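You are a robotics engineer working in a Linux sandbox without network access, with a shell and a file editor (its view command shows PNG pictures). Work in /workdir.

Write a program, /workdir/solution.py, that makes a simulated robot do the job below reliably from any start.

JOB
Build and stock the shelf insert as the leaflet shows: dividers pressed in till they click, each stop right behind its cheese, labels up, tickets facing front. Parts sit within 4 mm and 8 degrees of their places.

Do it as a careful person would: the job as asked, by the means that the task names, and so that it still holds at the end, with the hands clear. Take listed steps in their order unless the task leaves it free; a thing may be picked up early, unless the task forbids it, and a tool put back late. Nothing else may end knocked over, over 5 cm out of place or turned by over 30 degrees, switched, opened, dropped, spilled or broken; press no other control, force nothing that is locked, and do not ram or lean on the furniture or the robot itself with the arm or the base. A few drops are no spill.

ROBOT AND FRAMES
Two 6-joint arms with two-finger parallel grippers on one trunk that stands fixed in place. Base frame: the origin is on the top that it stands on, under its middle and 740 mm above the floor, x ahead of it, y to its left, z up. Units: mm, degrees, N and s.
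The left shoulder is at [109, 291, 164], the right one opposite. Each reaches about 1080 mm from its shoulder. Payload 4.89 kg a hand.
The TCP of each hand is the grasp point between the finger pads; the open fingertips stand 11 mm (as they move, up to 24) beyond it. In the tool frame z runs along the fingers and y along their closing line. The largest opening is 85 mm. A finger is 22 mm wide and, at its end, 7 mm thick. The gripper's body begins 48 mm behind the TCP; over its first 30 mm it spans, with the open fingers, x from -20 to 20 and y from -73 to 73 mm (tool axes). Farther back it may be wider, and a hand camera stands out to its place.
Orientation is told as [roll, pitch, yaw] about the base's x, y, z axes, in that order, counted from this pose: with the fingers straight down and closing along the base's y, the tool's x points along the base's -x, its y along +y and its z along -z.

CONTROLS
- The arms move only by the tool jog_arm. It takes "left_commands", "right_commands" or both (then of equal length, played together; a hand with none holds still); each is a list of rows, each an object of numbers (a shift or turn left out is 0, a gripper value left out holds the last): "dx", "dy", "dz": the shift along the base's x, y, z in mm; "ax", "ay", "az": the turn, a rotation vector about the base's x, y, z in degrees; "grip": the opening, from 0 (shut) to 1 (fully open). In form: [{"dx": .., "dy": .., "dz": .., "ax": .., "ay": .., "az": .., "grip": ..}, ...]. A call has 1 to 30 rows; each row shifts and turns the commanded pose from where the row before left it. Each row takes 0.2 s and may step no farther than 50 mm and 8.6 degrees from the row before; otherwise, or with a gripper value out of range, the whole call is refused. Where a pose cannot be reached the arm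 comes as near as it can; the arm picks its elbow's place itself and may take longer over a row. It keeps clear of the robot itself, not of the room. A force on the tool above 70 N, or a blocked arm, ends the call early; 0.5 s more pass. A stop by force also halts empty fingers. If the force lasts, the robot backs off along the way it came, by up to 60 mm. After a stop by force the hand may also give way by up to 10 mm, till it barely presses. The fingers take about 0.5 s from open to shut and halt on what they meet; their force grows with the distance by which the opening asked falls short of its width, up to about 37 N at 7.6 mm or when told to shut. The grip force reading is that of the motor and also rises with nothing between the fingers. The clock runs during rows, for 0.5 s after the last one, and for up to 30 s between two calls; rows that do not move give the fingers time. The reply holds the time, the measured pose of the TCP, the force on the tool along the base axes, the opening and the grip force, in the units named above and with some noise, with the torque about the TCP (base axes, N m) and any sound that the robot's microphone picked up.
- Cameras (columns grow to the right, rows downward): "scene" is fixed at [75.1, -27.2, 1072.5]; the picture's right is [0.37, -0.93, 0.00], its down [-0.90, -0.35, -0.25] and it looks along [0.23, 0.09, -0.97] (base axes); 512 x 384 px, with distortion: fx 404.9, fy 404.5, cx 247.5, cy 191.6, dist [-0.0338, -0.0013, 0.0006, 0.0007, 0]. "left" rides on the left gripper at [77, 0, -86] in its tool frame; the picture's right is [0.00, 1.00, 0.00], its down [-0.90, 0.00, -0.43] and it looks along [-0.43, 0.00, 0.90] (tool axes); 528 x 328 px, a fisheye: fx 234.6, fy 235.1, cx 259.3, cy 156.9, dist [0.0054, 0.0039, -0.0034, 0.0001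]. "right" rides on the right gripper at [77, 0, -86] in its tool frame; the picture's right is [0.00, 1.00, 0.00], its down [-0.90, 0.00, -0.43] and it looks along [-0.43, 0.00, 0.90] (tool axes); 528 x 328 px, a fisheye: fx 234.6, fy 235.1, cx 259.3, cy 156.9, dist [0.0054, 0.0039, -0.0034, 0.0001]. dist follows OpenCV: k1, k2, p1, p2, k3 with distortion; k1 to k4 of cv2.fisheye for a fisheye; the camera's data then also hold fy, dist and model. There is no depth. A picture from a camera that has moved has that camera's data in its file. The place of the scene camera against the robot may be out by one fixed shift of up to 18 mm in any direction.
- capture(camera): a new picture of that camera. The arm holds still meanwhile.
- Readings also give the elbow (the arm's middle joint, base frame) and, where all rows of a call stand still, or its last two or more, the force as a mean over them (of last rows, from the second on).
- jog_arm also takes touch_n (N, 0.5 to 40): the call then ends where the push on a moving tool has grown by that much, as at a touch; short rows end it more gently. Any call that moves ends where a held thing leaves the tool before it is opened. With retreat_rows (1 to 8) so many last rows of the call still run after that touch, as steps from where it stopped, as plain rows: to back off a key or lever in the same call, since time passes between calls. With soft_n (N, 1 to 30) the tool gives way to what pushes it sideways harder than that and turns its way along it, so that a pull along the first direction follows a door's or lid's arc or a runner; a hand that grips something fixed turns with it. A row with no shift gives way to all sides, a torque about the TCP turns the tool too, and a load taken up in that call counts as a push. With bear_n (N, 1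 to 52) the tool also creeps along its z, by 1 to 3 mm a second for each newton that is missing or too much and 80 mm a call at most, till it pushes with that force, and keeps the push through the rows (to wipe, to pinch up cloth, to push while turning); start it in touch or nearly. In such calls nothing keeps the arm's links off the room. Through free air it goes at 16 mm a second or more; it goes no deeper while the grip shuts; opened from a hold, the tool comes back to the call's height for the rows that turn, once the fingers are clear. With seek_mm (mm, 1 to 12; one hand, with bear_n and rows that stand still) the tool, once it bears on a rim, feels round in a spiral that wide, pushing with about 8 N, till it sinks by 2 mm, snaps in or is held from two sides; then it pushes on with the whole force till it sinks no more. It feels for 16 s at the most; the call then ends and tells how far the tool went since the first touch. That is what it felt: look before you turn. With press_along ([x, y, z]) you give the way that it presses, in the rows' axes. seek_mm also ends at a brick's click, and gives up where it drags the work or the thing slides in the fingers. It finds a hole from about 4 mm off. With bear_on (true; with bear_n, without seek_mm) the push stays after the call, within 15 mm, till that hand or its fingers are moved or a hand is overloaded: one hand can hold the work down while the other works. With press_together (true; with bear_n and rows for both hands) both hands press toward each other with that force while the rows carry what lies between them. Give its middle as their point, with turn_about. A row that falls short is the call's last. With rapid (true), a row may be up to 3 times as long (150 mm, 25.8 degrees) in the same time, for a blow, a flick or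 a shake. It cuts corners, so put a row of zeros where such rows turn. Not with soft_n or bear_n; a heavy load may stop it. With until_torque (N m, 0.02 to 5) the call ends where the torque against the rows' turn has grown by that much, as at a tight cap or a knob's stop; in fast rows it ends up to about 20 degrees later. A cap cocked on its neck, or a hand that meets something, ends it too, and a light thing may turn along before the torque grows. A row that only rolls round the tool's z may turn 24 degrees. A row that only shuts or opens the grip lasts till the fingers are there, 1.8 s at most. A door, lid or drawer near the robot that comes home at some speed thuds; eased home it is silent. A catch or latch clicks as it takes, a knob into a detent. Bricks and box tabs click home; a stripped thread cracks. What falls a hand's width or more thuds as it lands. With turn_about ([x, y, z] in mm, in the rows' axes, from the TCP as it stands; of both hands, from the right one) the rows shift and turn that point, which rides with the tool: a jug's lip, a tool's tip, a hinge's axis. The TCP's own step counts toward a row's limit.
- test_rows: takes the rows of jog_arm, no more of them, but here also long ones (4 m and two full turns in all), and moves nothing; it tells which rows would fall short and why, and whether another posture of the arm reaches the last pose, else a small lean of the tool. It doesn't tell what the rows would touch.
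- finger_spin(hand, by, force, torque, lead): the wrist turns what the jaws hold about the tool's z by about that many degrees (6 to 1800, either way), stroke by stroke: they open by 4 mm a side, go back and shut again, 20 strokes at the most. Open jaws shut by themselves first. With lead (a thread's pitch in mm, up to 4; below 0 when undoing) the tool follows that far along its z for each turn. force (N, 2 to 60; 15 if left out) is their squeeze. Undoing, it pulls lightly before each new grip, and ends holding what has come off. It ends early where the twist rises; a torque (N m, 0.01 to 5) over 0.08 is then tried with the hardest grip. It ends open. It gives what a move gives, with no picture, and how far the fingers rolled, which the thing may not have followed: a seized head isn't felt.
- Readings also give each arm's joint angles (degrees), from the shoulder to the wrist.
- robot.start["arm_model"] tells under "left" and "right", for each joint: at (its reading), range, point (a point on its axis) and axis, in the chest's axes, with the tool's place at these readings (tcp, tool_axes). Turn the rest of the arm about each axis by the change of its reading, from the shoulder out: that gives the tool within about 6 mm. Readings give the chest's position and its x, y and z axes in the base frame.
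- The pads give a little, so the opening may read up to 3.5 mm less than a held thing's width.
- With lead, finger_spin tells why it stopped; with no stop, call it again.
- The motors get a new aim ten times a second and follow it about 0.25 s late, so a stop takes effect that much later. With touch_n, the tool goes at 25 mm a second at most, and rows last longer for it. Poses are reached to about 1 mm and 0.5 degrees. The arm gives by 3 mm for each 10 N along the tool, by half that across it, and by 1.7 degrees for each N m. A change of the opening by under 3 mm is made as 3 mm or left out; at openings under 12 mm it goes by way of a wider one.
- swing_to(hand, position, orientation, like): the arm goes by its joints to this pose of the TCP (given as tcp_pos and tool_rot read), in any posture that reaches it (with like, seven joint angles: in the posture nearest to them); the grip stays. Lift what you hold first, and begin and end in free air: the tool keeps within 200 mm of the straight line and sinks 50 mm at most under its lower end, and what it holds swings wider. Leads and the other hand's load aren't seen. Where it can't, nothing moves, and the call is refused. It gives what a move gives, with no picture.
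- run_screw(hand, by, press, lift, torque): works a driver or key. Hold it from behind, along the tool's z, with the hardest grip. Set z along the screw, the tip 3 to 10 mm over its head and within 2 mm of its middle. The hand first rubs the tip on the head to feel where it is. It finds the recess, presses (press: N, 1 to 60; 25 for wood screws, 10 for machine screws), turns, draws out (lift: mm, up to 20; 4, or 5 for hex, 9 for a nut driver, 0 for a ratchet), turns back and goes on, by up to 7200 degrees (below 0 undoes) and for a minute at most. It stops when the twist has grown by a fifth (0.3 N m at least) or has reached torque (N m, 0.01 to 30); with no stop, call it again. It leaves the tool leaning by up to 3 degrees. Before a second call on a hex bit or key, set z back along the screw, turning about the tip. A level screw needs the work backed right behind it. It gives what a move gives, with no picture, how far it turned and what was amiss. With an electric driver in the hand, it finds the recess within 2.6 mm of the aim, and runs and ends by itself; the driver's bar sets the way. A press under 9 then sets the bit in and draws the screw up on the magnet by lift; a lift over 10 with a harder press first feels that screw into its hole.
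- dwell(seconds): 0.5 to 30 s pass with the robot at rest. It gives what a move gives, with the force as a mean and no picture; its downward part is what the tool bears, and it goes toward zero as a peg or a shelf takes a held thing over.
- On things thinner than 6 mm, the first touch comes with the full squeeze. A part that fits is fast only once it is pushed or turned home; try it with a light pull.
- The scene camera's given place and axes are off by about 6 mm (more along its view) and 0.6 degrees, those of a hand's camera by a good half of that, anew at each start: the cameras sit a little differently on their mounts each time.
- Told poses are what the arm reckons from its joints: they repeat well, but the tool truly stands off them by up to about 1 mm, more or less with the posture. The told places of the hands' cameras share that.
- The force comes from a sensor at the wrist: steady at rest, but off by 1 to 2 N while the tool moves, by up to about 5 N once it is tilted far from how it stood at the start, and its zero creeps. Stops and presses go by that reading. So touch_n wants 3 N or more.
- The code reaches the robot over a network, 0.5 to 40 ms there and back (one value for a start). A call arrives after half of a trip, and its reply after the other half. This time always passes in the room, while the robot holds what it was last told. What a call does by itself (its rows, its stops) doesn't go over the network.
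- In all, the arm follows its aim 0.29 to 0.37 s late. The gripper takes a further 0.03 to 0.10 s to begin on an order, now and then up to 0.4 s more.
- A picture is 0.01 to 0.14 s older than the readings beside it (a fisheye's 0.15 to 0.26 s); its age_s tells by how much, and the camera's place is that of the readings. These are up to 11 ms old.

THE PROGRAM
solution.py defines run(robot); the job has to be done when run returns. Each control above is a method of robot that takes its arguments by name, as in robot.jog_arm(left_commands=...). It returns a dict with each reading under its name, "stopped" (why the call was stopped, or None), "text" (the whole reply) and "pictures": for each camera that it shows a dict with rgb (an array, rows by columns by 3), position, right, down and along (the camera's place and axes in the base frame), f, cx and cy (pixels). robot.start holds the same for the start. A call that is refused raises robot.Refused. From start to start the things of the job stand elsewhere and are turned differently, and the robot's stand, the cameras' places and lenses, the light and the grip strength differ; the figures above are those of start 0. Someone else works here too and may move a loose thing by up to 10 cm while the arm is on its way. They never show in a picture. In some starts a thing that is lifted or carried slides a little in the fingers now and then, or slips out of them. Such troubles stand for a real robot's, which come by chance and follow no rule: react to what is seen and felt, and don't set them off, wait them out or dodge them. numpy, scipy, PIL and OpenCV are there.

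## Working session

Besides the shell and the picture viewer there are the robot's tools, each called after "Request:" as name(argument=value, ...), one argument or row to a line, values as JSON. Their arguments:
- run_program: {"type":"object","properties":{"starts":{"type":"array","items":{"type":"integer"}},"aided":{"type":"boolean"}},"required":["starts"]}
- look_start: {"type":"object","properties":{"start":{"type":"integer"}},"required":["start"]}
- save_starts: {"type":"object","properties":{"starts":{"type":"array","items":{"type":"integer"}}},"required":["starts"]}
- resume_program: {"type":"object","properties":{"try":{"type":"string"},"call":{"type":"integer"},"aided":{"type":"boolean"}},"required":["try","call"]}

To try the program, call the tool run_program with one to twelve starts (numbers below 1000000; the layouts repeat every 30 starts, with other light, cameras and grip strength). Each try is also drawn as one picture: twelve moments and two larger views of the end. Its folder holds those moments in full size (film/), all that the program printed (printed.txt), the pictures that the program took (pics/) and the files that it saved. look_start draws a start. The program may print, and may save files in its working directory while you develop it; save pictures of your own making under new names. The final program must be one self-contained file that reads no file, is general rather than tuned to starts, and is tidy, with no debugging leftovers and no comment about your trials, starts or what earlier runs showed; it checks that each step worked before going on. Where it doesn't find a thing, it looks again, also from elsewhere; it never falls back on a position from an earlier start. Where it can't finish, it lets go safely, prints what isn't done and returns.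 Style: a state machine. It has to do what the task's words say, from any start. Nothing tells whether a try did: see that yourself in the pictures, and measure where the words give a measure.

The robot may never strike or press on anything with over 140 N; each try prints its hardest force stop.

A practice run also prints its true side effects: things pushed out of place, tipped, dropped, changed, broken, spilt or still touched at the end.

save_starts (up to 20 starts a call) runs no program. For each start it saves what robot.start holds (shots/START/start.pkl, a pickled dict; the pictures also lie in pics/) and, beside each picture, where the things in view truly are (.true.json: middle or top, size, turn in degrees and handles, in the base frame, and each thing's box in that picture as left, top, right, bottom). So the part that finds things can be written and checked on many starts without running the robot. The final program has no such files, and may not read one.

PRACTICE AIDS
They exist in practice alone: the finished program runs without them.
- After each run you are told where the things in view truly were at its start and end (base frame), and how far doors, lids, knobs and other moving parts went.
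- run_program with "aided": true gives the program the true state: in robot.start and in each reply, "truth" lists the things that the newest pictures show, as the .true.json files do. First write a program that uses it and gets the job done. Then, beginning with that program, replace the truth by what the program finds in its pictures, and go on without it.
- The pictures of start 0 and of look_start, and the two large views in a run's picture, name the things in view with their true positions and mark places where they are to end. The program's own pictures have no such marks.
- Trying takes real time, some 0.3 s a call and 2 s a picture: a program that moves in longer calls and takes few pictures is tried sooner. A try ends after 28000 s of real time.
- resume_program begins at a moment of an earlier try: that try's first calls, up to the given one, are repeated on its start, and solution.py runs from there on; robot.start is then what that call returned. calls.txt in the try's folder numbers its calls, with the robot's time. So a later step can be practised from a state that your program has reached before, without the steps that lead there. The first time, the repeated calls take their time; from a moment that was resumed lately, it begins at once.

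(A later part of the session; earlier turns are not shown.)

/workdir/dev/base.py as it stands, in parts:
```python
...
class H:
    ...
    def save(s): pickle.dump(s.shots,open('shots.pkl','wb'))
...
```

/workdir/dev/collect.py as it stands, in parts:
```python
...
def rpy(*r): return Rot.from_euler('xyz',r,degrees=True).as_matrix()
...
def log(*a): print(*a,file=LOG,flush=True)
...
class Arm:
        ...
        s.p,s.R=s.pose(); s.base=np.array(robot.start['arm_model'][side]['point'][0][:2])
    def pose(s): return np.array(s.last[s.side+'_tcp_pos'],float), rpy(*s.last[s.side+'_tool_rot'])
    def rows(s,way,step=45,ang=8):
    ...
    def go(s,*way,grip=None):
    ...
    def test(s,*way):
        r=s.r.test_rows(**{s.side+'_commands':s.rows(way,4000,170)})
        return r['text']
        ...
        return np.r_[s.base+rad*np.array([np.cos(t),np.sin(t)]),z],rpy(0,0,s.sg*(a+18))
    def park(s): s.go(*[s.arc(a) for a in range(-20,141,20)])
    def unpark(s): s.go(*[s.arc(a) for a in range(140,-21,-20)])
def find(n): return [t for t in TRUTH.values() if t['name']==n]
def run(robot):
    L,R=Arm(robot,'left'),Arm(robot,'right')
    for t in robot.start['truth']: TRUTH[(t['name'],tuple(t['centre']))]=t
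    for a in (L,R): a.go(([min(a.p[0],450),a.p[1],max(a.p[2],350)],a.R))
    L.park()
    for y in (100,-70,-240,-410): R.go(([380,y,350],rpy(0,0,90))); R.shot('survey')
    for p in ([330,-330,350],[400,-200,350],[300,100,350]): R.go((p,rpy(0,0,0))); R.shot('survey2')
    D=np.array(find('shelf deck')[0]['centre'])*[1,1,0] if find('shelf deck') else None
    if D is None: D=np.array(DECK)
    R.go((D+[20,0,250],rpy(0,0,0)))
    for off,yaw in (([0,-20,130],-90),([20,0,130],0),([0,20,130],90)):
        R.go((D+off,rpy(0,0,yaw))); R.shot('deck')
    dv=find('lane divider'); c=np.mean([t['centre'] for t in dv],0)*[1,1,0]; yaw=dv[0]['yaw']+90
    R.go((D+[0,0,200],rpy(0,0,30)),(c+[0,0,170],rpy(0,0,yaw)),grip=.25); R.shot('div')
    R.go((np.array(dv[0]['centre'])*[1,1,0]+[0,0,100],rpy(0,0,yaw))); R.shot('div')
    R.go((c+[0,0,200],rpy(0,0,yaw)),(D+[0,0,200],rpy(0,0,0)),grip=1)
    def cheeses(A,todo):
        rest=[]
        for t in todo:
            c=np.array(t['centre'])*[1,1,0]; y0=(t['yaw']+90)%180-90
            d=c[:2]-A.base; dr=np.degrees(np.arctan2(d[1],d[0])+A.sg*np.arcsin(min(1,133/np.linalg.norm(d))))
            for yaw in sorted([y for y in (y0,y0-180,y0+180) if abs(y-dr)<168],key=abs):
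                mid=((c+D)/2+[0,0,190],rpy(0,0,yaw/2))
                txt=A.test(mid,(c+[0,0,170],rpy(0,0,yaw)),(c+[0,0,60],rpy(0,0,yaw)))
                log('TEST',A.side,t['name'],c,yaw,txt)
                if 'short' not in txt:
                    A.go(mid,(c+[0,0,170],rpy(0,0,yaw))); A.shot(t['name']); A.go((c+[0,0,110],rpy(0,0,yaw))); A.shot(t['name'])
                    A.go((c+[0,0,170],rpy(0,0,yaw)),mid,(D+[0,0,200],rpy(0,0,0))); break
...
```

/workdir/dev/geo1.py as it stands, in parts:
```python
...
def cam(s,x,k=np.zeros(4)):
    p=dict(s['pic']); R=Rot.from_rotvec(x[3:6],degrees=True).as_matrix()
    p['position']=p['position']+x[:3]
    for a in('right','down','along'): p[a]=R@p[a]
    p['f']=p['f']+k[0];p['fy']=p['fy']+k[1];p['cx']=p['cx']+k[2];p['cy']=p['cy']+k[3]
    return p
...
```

View /workdir/tmp/v.png

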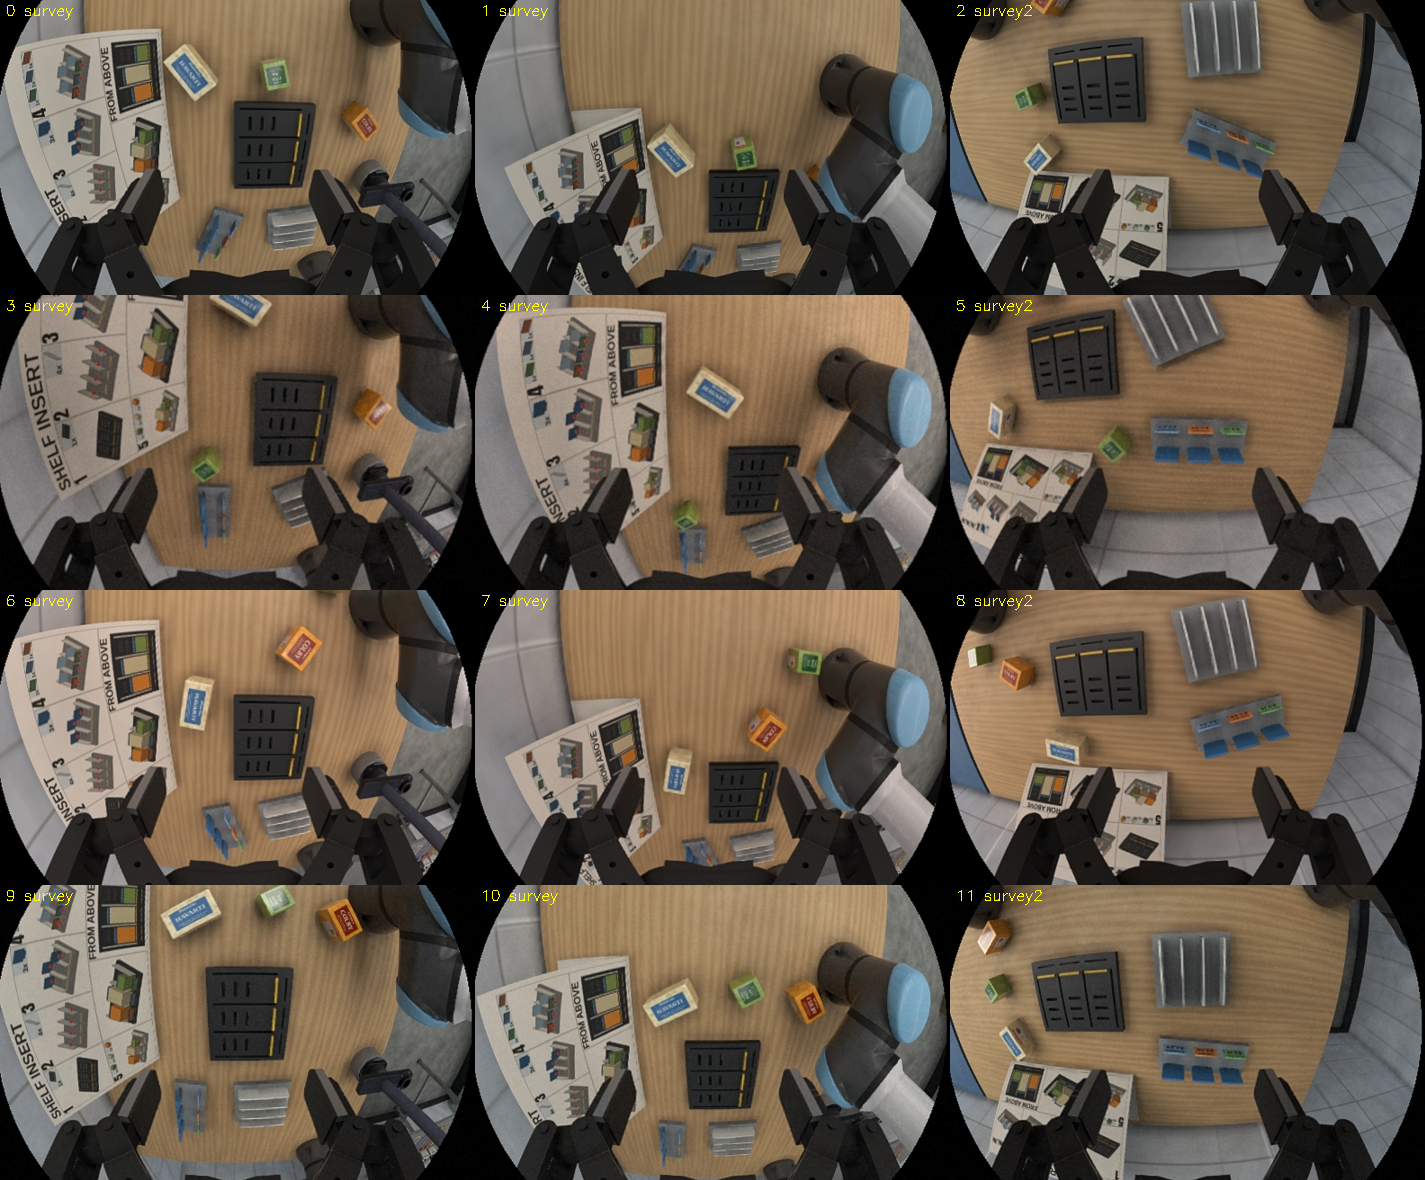

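```bash
cd /workdir; python3 - <<'EOF'
s=open('dev/collect.py').read()
s=s[:s.index('def find(n)')].replace("range(-20,141,20)","list(range(-20,141,20))+[152]")+'''
def run(robot):
    L,R=Arm(robot,'left'),Arm(robot,'right')
    for a in (L,R): a.go(([min(a.p[0],450),a.p[1],max(a.p[2],350)],a.R))
    L.park()
    D=np.array([344,-200,0.])
    for A in (R,L):
        if A is L: R.go(([400,-400,350],rpy(0,0,0))); R.park(); L.unpark()
        A.go((D+[0,0,220],rpy(0,0,0)))
        for c,y0 in (((190,-453),88),((178,-474),54),((171,-356),124)):
            c=np.array([*c,0.]); d=c[:2]-A.base; dr=np.degrees(np.arctan2(d[1],d[0])+A.sg*np.arcsin(min(.8,133/np.linalg.norm(d))))
            for yaw in [y0+90*k for k in range(-5,4) if abs(y0+90*k-dr)<175]:
                out=[]
                for tilt in (0,15,-15,30,-30,45,-45,60,-60):
                    Q=rpy(0,tilt,yaw); back=Q@[0,0,1.]
                    g=c+[0,0,55]
                    t=A.test(((c+D)/2+[60,0,200],rpy(0,tilt/2,yaw/2)),(g+back*90,Q),(g,Q))
                    out.append('%d:%s'%(tilt,'OK' if 'short' not in t else t.split('short by ')[1].split(' ')[0].split('.')[0]+('' if 'row 3' in t[:40] else '*')))
                log('T',A.side,c[:2],yaw,'W' if (yaw-y0)%180==0 else 'L',' '.join(out))
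'''
open('solution.py','w').write(s)
EOF
```

```text
(no output)
```

Request:
run_program(
  starts=[26],
)

```text
start 26: the program ran to its end; ended at 45 s after 227 calls; force stops 0; side effects: none; picture: runs/009_start26/film.png
truly, at the start (base frame, mm): lane stop middle [532.0, 137.0, 40.0], turned -95.0 degrees; colby ticket middle [475.0, 74.0, 27.0], turned -95.0 degrees; colby block middle [492.0, -164.0, 30.0], turned 151.0 degrees; lane stop middle [527.0, 69.0, 40.0], turned -95.0 degrees; havarti ticket middle [469.0, 6.0, 27.0], turned -95.0 degrees; havarti block middle [438.0, -326.0, 30.0], turned -156.0 degrees; lane stop middle [521.0, 2.0, 40.0], turned -95.0 degrees; pesto jack ticket middle [480.0, 141.0, 27.0], turned -95.0 degrees; lane divider middle [228.0, 142.0, 29.0], turned -75.0 degrees; lane divider middle [237.0, 105.0, 29.0], turned -75.0 degrees; lane divider middle [247.0, 69.0, 29.0], turned -75.0 degrees; lane divider middle [257.0, 32.0, 29.0], turned -75.0 degrees; shelf insert leaflet middle [674.0, -221.0, 133.0], turned -87.0 degrees; tag rack middle [501.0, 72.0, 9.0], turned -95.0 degrees; shelf deck middle [344.0, -140.0, 13.0], turned -90.0 degrees; divider rack middle [242.0, 87.0, 8.0], turned -75.0 degrees
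truly, at the end (base frame, mm): lane stop middle [532.0, 137.0, 40.0], turned -95.0 degrees; colby ticket middle [475.0, 74.0, 27.0], turned -95.0 degrees; colby block middle [492.0, -164.0, 30.0], turned 151.0 degrees; lane stop middle [527.0, 69.0, 40.0], turned -95.0 degrees; havarti ticket middle [469.0, 6.0, 27.0], turned -95.0 degrees; havarti block middle [438.0, -326.0, 30.0], turned -156.0 degrees; lane stop middle [521.0, 2.0, 40.0], turned -95.0 degrees; pesto jack ticket middle [480.0, 141.0, 27.0], turned -95.0 degrees; pesto jack block middle [178.0, -474.0, 30.0], turned 54.0 degrees; lane divider middle [228.0, 142.0, 29.0], turned -75.0 degrees; lane divider middle [237.0, 105.0, 29.0], turned -75.0 degrees; lane divider middle [247.0, 69.0, 29.0], turned -75.0 degrees; lane divider middle [257.0, 32.0, 29.0], turned -75.0 degrees; shelf deck middle [344.0, -140.0, 13.0], turned -90.0 degrees; shelf insert leaflet middle [674.0, -221.0, 133.0], turned -87.0 degrees; divider rack middle [242.0, 87.0, 8.0], turned -75.0 degrees
```

```bash
cd /workdir; cat runs/009*/log.txt
```

```text
left [450. 241. 350.] 0.7 None [6.4, -11.5, 0.0, 99.8, 88.3, 90.0, 6.4]
right [ 450. -282.  350.] 0.6 None [0.6, -13.7, 0.0, 101.5, 87.8, 90.0, 0.5]
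left [-399.  664.  330.] 1.1 None [-167.1, 1.4, 0.0, 91.0, 92.2, 89.8, 3.0]
right [ 344. -200.  220.] 0.7 None [15.8, -20.1, 0.0, 125.0, 104.9, 90.0, 15.8]
T right [ 190. -453.] -182 L 0:97* 15:147* -15:22* 30:187* -30:OK 45:216* -45:OK 60:242* -60:OK
T right [ 190. -453.] -92 W 0:84* 15:100* -15:46* 30:122* -30:30* 45:138* -45:13* 60:148* -60:70
T right [ 190. -453.] -2 L 0:84* 15:17* -15:127* 30:OK -30:173* 45:OK -45:214* 60:OK -60:249*
T right [ 190. -453.] 88 W 0:97* 15:44* -15:141* 30:25* -30:192* 45:8* -45:239* 60:70 -60:9*
T right [ 178. -474.] -216 L 0:107* 15:153* -15:40* 30:193* -30:OK 45:220* -45:OK 60:235* -60:OK
T right [ 178. -474.] -126 W 0:107* 15:152* -15:45* 30:189* -30:75 45:218* -45:51 60:242* -60:53
T right [ 178. -474.] -36 L 0:107* 15:36* -15:123* 30:OK -30:156* 45:OK -45:182* 60:OK -60:205*
T right [ 178. -474.] 54 W 0:115* 15:55* -15:171* 30:75 -30:223* 45:51 -45:268* 60:53 -60:11*
T right [ 171. -356.] -146 L 0:78* 15:127* -15:17* 30:166* -30:OK 45:198* -45:OK 60:225* -60:OK
T right [ 171. -356.] -56 W 0:51* 15:63* -15:44* 30:65* -30:31* 45:59* -45:82 60:69 -60:75
T right [ 171. -356.] 34 L 0:62* 15:13* -15:107* 30:OK -30:160* 45:OK -45:207* 60:OK -60:246*
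T right [ 171. -356.] 124 W 0:76* 15:39* -15:100* 30:25* -30:121* 45:82 -45:146* 60:75 -60:171*
right [ 400. -400.  350.] 0.2 None [-19.8, -24.6, 0.0, 108.5, 83.9, 90.0, -19.9]
right [-399. -664.  330.] 0.8 None [-167.0, 1.6, 0.0, 90.8, 92.2, 90.0, 2.8]
left [455. 276. 350.] 1.1 None [1.2, -12.9, 0.0, 101.0, 88.3, 89.9, -0.6]
left [ 344. -200.  220.] 0.8 None [54.0, 26.0, 0.0, 76.3, 102.2, 90.0, 53.8]
T left [ 190. -453.] -182 L 0:28* 15:81* -15:5* 30:153* -30:20* 45:10* -45:28* 60:31* -60:35*
T left [ 190. -453.] -92 W 0:42* 15:118* -15:35* 30:202* -30:21* 45:8* -45:90 60:24* -60:70
T left [ 190. -453.] -2 L 0:30* 15:9* -15:83* 30:53* -30:124* 45:90* -45:158* 60:124* -60:182*
T left [ 190. -453.] 88 W 0:42* 15:29* -15:110* 30:14* -30:169* 45:90 -45:213* 60:70 -60:249*
T left [ 178. -474.] -216 L 0:55* 15:58* -15:72* 30:93* -30:93* 45:5* -45:105* 60:32* -60:115*
T left [ 178. -474.] -126 W 0:58* 15:142* -15:22* 30:239* -30:49 45:19* -45:49 60:36* -60:52
T left [ 178. -474.] -36 L 0:55* 15:106* -15:59* 30:162* -30:82* 45:201* -45:109* 60:8* -60:134*
T left [ 178. -474.] 54 W 0:55* 15:12* -15:129* 30:49 -30:181* 45:49 -45:225* 60:52 -60:261*
T left [ 171. -356.] -236 W 0:23* 15:22* -15:18* 30:14* -30:43* 45:62 -45:76* 60:18* -60:96*
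T left [ 171. -356.] -146 L 0:55 15:36* -15:OK 30:98* -30:OK 45:167* -45:OK 60:262* -60:OK
T left [ 171. -356.] -56 W 0:23* 15:22* -15:21* 30:67* -30:9* 45:131* -45:62 60:177* -60:28*
T left [ 171. -356.] 34 L 0:16* 15:35 -15:66* 30:OK -30:113* 45:OK -45:152* 60:OK -60:180*
```

```bash
cd /workdir
cat > dev/vision.py <<'EOF'
import itertools
from collections import namedtuple

import cv2
import numpy as np
from scipy.spatial.transform import Rotation

# ---------------------------------------------------------------- geometry

EYE = np.eye(3)
UP = EYE[2]
TOOL_DOWN = np.diag([-1.0, 1.0, -1.0])


def vec(*values):
    return np.array(values, float)


def unit(v):
    return v / (np.linalg.norm(v, axis=-1, keepdims=True) + 1e-12)


def turn(yaw, pitch=0.0):
    """A turn about the vertical, then a lean about the turned y axis."""
    return Rotation.from_euler("ZY", [yaw, pitch], degrees=True).as_matrix()


def spin(rotvec):
    return Rotation.from_rotvec(rotvec, degrees=True).as_matrix()


def wrap(angle, period=360.0):
    return (angle + period / 2) % period - period / 2


# ------------------------------------------------------------------ models

COLOURS = {
    "wood": (175, 138, 100), "deck": (58, 58, 60), "slot": (14, 14, 14), "lip": (200, 160, 50),
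    "rack": (120, 120, 120), "divider": (195, 190, 182), "stop": (50, 100, 145), "paper": (200, 192, 182),
    "colby": (215, 130, 45), "colby label": (140, 60, 50), "colby ticket": (215, 135, 75),
    "havarti": (205, 188, 150), "havarti label": (75, 110, 150), "havarti ticket": (130, 160, 190),
    "pesto": (130, 155, 70), "pesto label": (65, 100, 65), "pesto ticket": (130, 175, 110),
}
SIDE_SHADE = 0.72
DECK_TOP, SLOT_FLOOR, LANE_PITCH = 18.0, 6.0, 64.0
LIP_BACK, DIVIDER_X, TICKET_X, STOP_XS = -50.6, 11.0, -74.0, (4.0, 29.0, 54.0)
CHEESE_LENGTH = {"pesto": 46.0, "havarti": 96.0, "colby": 71.0}
CHEESE_WIDTH, CHEESE_HEIGHT = 53.0, 60.0

# A box without a colour only hides what lies behind it.
Box = namedtuple("Box", "centre half colour axes")


def box(x, y, size_x, size_y, foot, top, colour):
    return Box(vec(x, y, (foot + top) / 2), vec(size_x, size_y, top - foot) / 2, colour, EYE)


def decal(x, y, size_x, size_y, z, colour):
    return box(x, y, size_x, size_y, z, z + 0.02, colour)


class Thing:
    """A rigid set of boxes; its origin lies under its middle, its x points to its back."""

    def __init__(self, name, boxes, period=360.0):
        self.name, self.boxes, self.period = name, boxes, period
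        self.origin, self.axes = np.zeros(3), EYE

    @property
    def yaw(self):
        return np.degrees(np.arctan2(self.axes[1, 0], self.axes[0, 0]))

    def put(self, origin, axes):
        self.origin, self.axes = np.array(origin, float), axes
        return self

    def at(self, x, y, z):
        return self.origin + self.axes @ vec(x, y, z)

    def placed(self):
        return [Box(self.at(*b.centre), b.half, b.colour, self.axes @ b.axes) for b in self.boxes]


def deck_model():
    boxes = [box(0, 0, 176, 216, 0, DECK_TOP, "deck")]
    for y in LANE_PITCH * vec(-1.5, -0.5, 0.5, 1.5):
        boxes.append(decal(DIVIDER_X, y, 131.7, 5.4, DECK_TOP, "slot"))
    for y in LANE_PITCH * vec(-1, 0, 1):
        boxes.append(box(LIP_BACK - 2, y, 4, 51.5, DECK_TOP, DECK_TOP + 8, "lip"))
        boxes.append(decal(TICKET_X, y, 4.4, 51.7, DECK_TOP, "slot"))
        boxes += [decal(x, y, 7.4, 31.7, DECK_TOP, "slot") for x in STOP_XS]
    return Thing("deck", boxes)


def cheese_model(kind):
    length = CHEESE_LENGTH[kind]
    return Thing(kind, [box(0, 0, length, CHEESE_WIDTH, 0, CHEESE_HEIGHT, kind),
                        decal(0, 0, 0.72 * length, 37, CHEESE_HEIGHT, kind + " label")], 180.0)


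def finger_reach(opening):
    """How far the fingertips stand beyond the TCP."""
    return np.interp(opening, [0, 20, 40, 54, 70, 85], [24, 23.7, 22, 20, 16.3, 11])


def gripper_model(opening):
    tip, side = finger_reach(opening), opening / 2
    boxes = [box(0, 0, 44, 150, -140, -50, None)]
    for sign in (-1, 1):
        boxes.append(box(0, sign * (side + 7), 24, 15, tip - 42, tip + 1, None))
        boxes.append(box(0, sign * (side + 22), 34, 44, -50, tip - 36, None))
    return Thing("gripper", boxes)


def cast(eye, rays, boxes):
    """For each ray: the distance to the first box, its index (-1: none) and the face's upness."""
    depth, index, up = np.full(len(rays), np.inf), np.full(len(rays), -1), np.ones(len(rays))
    for i, b in enumerate(boxes):
        start, way = (eye - b.centre) @ b.axes, rays @ b.axes + 1e-12
        middle, span = -start / way, b.half / np.abs(way)
        enter = middle - span
        near = enter.max(1)
        hit = (near <= (middle + span).min(1)) & (near > 0) & (near < depth)
        depth[hit], index[hit], up[hit] = near[hit], i, np.abs(b.axes[2])[enter[hit].argmax(1)]
    return depth, index, up


def edge_points(boxes, spacing):
    """Points along the edges of the coloured boxes, and the edges' directions."""
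    points, ways = [], []
    for b in boxes:
        if b.colour is None:
            continue
        for axis in range(3):
            count = int(2 * b.half[axis] / spacing + 0.5)
            others = [k for k in range(3) if k != axis]
            signs = [(-1, 1) if b.half[k] > 0.1 else (1,) for k in others]
            for corner in itertools.product(*signs):
                local = np.zeros((count, 3))
                local[:, others] = b.half[others] * corner
                local[:, axis] = np.linspace(-1, 1, count + 2)[1:-1] * b.half[axis]
                points.append(b.centre + local @ b.axes.T)
                ways.append(np.tile(b.axes[:, axis], (count, 1)))
    return np.vstack(points), np.vstack(ways)


# ------------------------------------------------------------------ seeing

def features(rgb):
    """Brightness and two hues; a camera's gain and colour cast only shift them."""
    r, g, b = np.moveaxis(np.log(np.asarray(rgb, np.float32) + 12), -1, 0)
    return np.stack([0.3 * r + 0.5 * g + 0.2 * b, 1.6 * (r - g), 1.2 * (g - b)], -1)


class View:
    """A hand camera's picture; `mount` corrects the camera's told place and axes."""

    def __init__(self, picture, mount, gripper):
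        self.picture, self.mount, self.gripper = picture, mount, gripper
        self.told_axes = np.array([picture["right"], picture["down"], picture["along"]], float).T
        rgb = cv2.GaussianBlur(np.asarray(picture["rgb"], np.float32), (0, 0), 0.6)
        self.features = features(rgb)

    @property
    def eye(self):
        return self.picture["position"] + self.told_axes @ self.mount[:3]

    @property
    def axes(self):
        return self.told_axes @ spin(self.mount[3:])

    def project(self, points):
        p, k = self.picture, self.picture["dist"]
        q = (points - self.eye) @ self.axes
        radius = np.hypot(q[..., 0], q[..., 1]) + 1e-9
        angle = np.minimum(np.arctan2(radius, q[..., 2]), 1.6)
        bent = angle * np.polyval([k[3], k[2], k[1], k[0], 1], angle ** 2) / radius
        return np.stack([p["cx"] + p["f"] * bent * q[..., 0], p["cy"] + p["fy"] * bent * q[..., 1]], -1)

    def inside(self, pixels, margin=3):
        rows, columns = self.features.shape[:2]
        u, v = pixels[..., 0], pixels[..., 1]
        return ((np.hypot(u - self.picture["cx"], v - self.picture["cy"]) < 1.06 * self.picture["f"] - margin)
                & (u > margin) & (u < columns - 1 - margin) & (v > margin) & (v < rows - 1 - margin))

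    def sample(self, pixels):
        pixels = pixels.astype(np.float32)
        return cv2.remap(self.features, pixels[..., 0], pixels[..., 1], cv2.INTER_CUBIC,
                         borderMode=cv2.BORDER_REPLICATE)

    def sees(self, points, boxes=()):
        """Which of the points lie in the picture, behind neither the gripper nor the boxes."""
        rays = points - self.eye
        depth = cast(self.eye, unit(rays), [*boxes, *self.gripper])[0]
        return self.inside(self.project(points)) & (depth > np.linalg.norm(rays, axis=1) - 1.0)


Edges = namedtuple("Edges", "points normals contrast")


def expected_edges(view, boxes, scene, spacing):
    """The edge points of `boxes` that the view should show, with the colour step across each."""
    points, ways = edge_points(boxes, spacing)
    scene = [*boxes, *scene]
    seen = view.sees(points, scene)
    points, ways = points[seen], ways[seen]
    rays = points - view.eye
    across = unit(np.cross(rays, ways)) * np.linalg.norm(rays, axis=1)[:, None] / view.picture["f"]
    scene += view.gripper
    palette = np.array([COLOURS.get(b.colour, (np.nan,) * 3) for b in scene] + [COLOURS["wood"]])
    sides = []
    for sign in (-1, 1):
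        _, index, up = cast(view.eye, unit(rays + sign * across), scene)
        sides.append(features(palette[index] * (SIDE_SHADE + (1 - SIDE_SHADE) * up[:, None])))
    contrast = np.nan_to_num(sides[1] - sides[0])
    pixels = view.project(points)
    along = view.project(points + ways) - pixels
    normals = unit(along[:, ::-1] * vec(-1, 1))
    normals *= np.sign(np.sum((view.project(points + across) - pixels) * normals, 1))[:, None]
    foreshortened = np.linalg.norm(np.cross(unit(rays), ways), axis=1) < 0.15
    keep = (np.linalg.norm(contrast, axis=1) > 0.15) & ~foreshortened
    return Edges(points[keep], normals[keep], contrast[keep])


def find_edges(view, edges, reach):
    """How far, in pixels along its normal, each edge lies from its expected place; and its weight."""
    steps = np.arange(-reach - 1, reach + 1.01, 0.5)
    lines = view.project(edges.points)[:, None] + steps[:, None] * edges.normals[:, None]
    size = np.linalg.norm(edges.contrast, axis=1)
    profile = np.einsum("nsc,nc->ns", view.sample(lines), unit(edges.contrast))
    slope = (profile[:, 2:] - profile[:, :-2]) * view.inside(lines[:, 1:-1], 1)
    before, here, after = slope[:, :-2], slope[:, 1:-1], slope[:, 2:]
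    steps = steps[2:-2]
    strength = np.where((here > before) & (here >= after), here, 0) / np.minimum(size, 0.8)[:, None]
    best = (np.minimum(strength, 0.4) * np.exp(-0.5 * (steps / reach) ** 2)).argmax(1)
    n = np.arange(len(best))
    bend = np.minimum(before[n, best] - 2 * here[n, best] + after[n, best], -1e-9)
    offset = steps[best] + 0.25 * np.clip((before[n, best] - after[n, best]) / bend, -1, 1)
    return offset, np.clip((strength[n, best] - 0.05) / 0.1, 0, 1)


# Ways in which a fit may move a thing: shifts along, then turns about, its own x, y and z.
ON_TABLE = (0, 1, 5)
Match = namedtuple("Match", "share count")


def fit(thing, views, scene=(), free=ON_TABLE, reaches=(7, 4, 3, 2, 2), spacing=3.0, calibrate=False):
    """Moves a thing (and the camera's mount) till its edges lie on those of the pictures."""
    agreed = np.zeros(0)
    for reach in reaches:
        rows, offsets, weights = [], [], []
        for view in views:
            edges = expected_edges(view, thing.placed(), scene, spacing)
            if len(edges.points) == 0:
                continue
            offset, weight = find_edges(view, edges, reach)
            moves = [small_move(edges.points, thing.origin, thing.axes, k) for k in free]
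            if calibrate:
                moves += [-small_move(edges.points, view.eye, view.axes, k) for k in range(6)]
            pixels = view.project(edges.points)
            rows.append(np.stack([np.sum((view.project(edges.points + 0.1 * m) - pixels) * edges.normals, 1) / 0.1
                                  for m in moves], 1))
            offsets.append(offset)
            weights.append(weight)
        if not rows:
            return Match(0.0, 0)
        slopes, offset, weight = np.vstack(rows), np.concatenate(offsets), np.concatenate(weights)
        step = np.zeros(slopes.shape[1])
        for scale in reach * vec(0.6, 0.4, 0.3, 0.25, 0.25):
            w = weight / (1 + ((offset - slopes @ step) / scale) ** 2) ** 2
            step = np.linalg.solve(slopes.T @ (slopes * w[:, None]) + 0.05 * np.eye(len(step)), slopes.T @ (w * offset))
        twist = np.zeros(6)
        twist[list(free)] = step[:len(free)]
        thing.put(thing.at(*twist[:3]), thing.axes @ spin(twist[3:]))
        if calibrate:
            views[0].mount += step[len(free):]
        agreed = weight * (np.abs(offset - slopes @ step) < 1.0)
    return Match(float(agreed.mean()), len(agreed))


def small_move(points, origin, axes, way):
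    """How points move for 1 mm along (ways 0 to 2) or 1 degree about (3 to 5) one of the axes."""
    if way < 3:
        return np.broadcast_to(axes[:, way], points.shape)
    return np.cross(np.radians(axes[:, way - 3]), points - origin)
EOF
cat > dev/data.py <<'EOF'
import sys,glob,pickle,json,re; sys.path.insert(0,'/workdir/dev')
from vision import *
from PIL import Image
def mkview(s,mounts):
    h=s['hand']; R=Rotation.from_euler('xyz',s[h+'_tool_rot'],degrees=True).as_matrix()@TOOL_DOWN
    v=View(s['pic'],mounts[h],gripper_model(s[h+'_width']).put(s[h+'_tcp_pos'],R).placed()); v.tag=s['tag']; v.hand=h; return v
def load(d):
    S=pickle.load(open(d+'/shots.pkl','rb')); T=pickle.load(open(d+'/truth.pkl','rb'))
    m={'left':np.zeros(6),'right':np.zeros(6)}
    return [mkview(s,m) for s in S],T,m
RUNS=sorted(glob.glob('/workdir/runs/00[78]_*'))
def draw(v,things,sc=2,scene=()):
    im=cv2.resize(np.ascontiguousarray(v.picture['rgb']),None,fx=sc,fy=sc,interpolation=cv2.INTER_CUBIC)
    for t in things:
        e=expected_edges(v,t.placed(),scene,3.0)
        if not len(e.points): continue
        o,w=find_edges(v,e,2)
        for p,oo,ww in zip(v.project(e.points),o,w):
            q=np.round((p+.5)*sc-.5).astype(int); im[q[1],q[0]]=(0,255,0) if abs(oo)<1 and ww>.5 else (255,0,0)
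    return im
def sheet(ims,cols,out='/workdir/tmp/v.png'):
    ims=list(ims)
    while len(ims)%cols: ims.append(ims[0]*0)
    Image.fromarray(np.vstack([np.hstack(ims[i:i+cols]) for i in range(0,len(ims),cols)])).save(out)
EOF
cat > dev/t1.py <<'EOF'
from data import *
import time
np.set_printoptions(precision=2,suppress=True,linewidth=200)
for d in RUNS:
    V,T,m=load(d); tr=[t for t in T if t['name']=='shelf deck'][0]
    for h in ('right','left'):
        t0=time.time(); vs=[v for v in V if v.tag=='deck' and v.hand==h]
        D=deck_model().put([*tr['centre'][:2],0],EYE)
        r=fit(D,vs,reaches=(12,8,5,3,2,2),calibrate=True); o=D.origin.copy(); ax=D.axes
        s=[]
        for v in vs:
            D.put(o,ax); fit(D,[v],reaches=(2,2)); s.append(np.r_[(D.origin-o)[:2],D.yaw])
        print(d[-7:],h,'%.2f'%r.share,r.count,o[:2]-tr['centre'][:2],'%.2f'%D.yaw,m[h],np.abs(np.array(s)-[0,0,np.mean(s,0)[2]]).max(0),'%.1fs'%(time.time()-t0))
    pickle.dump(m,open(d+'/mount.pkl','wb')) if 0 else pickle.dump(m,open('/workdir/tmp/mount_'+d.split('/')[-1]+'.pkl','wb'))
EOF
cd dev; python3 t1.py
```

```text
start13 right 0.72 3234 [ 0.01 -0.11] -1.85 [ 1.63 -0.6  -2.78 -0.44 -0.6   1.73] [0.01 0.02 0.05] 0.5s
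start13 left 0.72 3182 [ 0.83 -0.11] 0.27 [ 1.26  3.55 -1.91 -0.08  0.3  -0.51] [0.11 0.07 0.1 ] 0.4s
start18 right 0.71 3290 [0.12 0.02] -0.23 [-1.68 -3.87 -2.59 -0.06 -0.06  0.07] [0.04 0.08 0.12] 0.4s
start18 left 0.74 3298 [-0.81 -0.58] 1.53 [-0.45 -1.02 -9.02 -0.05  0.35 -1.58] [0.15 0.25 0.09] 0.4s
start22 right 0.65 3127 [-0.42 -0.15] -7.53 [ 5.29  2.46  0.63 -0.1  -3.28  6.42] [0.05 0.25 0.07] 0.4s
start22 left 0.77 3253 [0.42 1.11] 4.58 [-7.25  1.53 -3.11 -0.03  1.84 -4.78] [0.06 0.04 0.06] 0.4s
_start0 right 0.71 3261 [0.39 0.1 ] 1.18 [ 0.13 -0.6  -2.62  0.04  0.22 -1.12] [0.07 0.09 0.04] 0.4s
_start0 left 0.72 3108 [0.81 0.33] 0.77 [-0.68  3.01  3.97  0.03  0.46 -0.85] [0.08 0.13 0.08] 0.4s
_start1 right 0.63 3236 [-0.09 -0.06] -1.17 [-1.95  1.44  1.3   0.61 -0.42  0.92] [0.12 0.12 0.12] 0.5s
_start1 left 0.72 3200 [0.13 0.06] 2.93 [-0.93  0.4  -1.13 -0.37  1.6  -3.01] [0.04 0.07 0.1 ] 0.4s
start11 right 0.76 3263 [-0.    0.55] 8.65 [-8.01 -3.8   5.93 -0.12  4.12 -7.62] [0.15 0.11 0.05] 0.5s
start11 left 0.77 3233 [0.28 0.93] -5.45 [ 4.63  3.2  -4.58 -0.03 -2.45  5.19] [0.07 0.02 0.1 ] 0.4s
start19 right 0.78 3092 [ 0.17 -0.44] 3.59 [-5.8   0.98  4.09 -0.29  1.17 -3.44] [0.03 0.04 0.04] 0.4s
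start19 left 0.66 3274 [-0.64  0.25] -7.22 [ 9.22  1.76 -8.27  0.27 -3.19  6.55] [0.03 0.03 0.02] 0.5s
start26 right 0.65 3250 [-0.22  0.09] -1.40 [ 1.01  1.46 -3.64  0.35 -0.54  0.79] [0.06 0.05 0.09] 0.4s
start26 left 0.78 3267 [0.06 0.35] 3.69 [-4.16 -0.35 -5.06 -0.1   1.58 -3.7 ] [0.04 0.07 0.07] 0.4s
start29 right 0.72 3256 [0.15 0.09] -1.04 [ 4.53  0.36 -4.09 -0.02 -0.66  0.59] [0.01 0.07 0.14] 0.4s
start29 left 0.72 3259 [ 0.47 -0.13] -0.68 [ 0.02 -0.38 -1.48 -0.11 -0.43  0.56] [0.13 0.14 0.09] 0.4s
_start5 right 0.63 3270 [0.16 0.34] -0.60 [ 2.92 -1.2  -0.5   0.41 -0.04  0.43] [0.11 0.04 0.09] 0.5s
_start5 left 0.67 3240 [0.14 0.52] -1.95 [-1.59  2.83 -4.37  0.28 -0.49  1.97] [0.08 0.08 0.05] 0.4s
_start8 right 0.78 3034 [-0.3  -0.61] 0.48 [-0.63  3.82  4.81 -0.22 -0.02 -0.7 ] [0.09 0.15 0.08] 0.4s
_start8 left 0.71 3240 [ 0.02 -1.04] 5.14 [-5.33 -1.98  2.75 -0.34  2.72 -4.81] [0.1  0.15 0.15] 0.5s
_start9 right 0.65 3065 [ 0.3 -0.4] 7.79 [-2.86  1.24  5.58 -0.61  3.28 -7.04] [0.1  0.1  0.06] 0.4s
_start9 left 0.77 3220 [ 0.06 -0.55] -2.05 [-2.31  0.39  3.23  0.01 -0.69  1.83] [0.35 0.09 0.13] 0.4s
```

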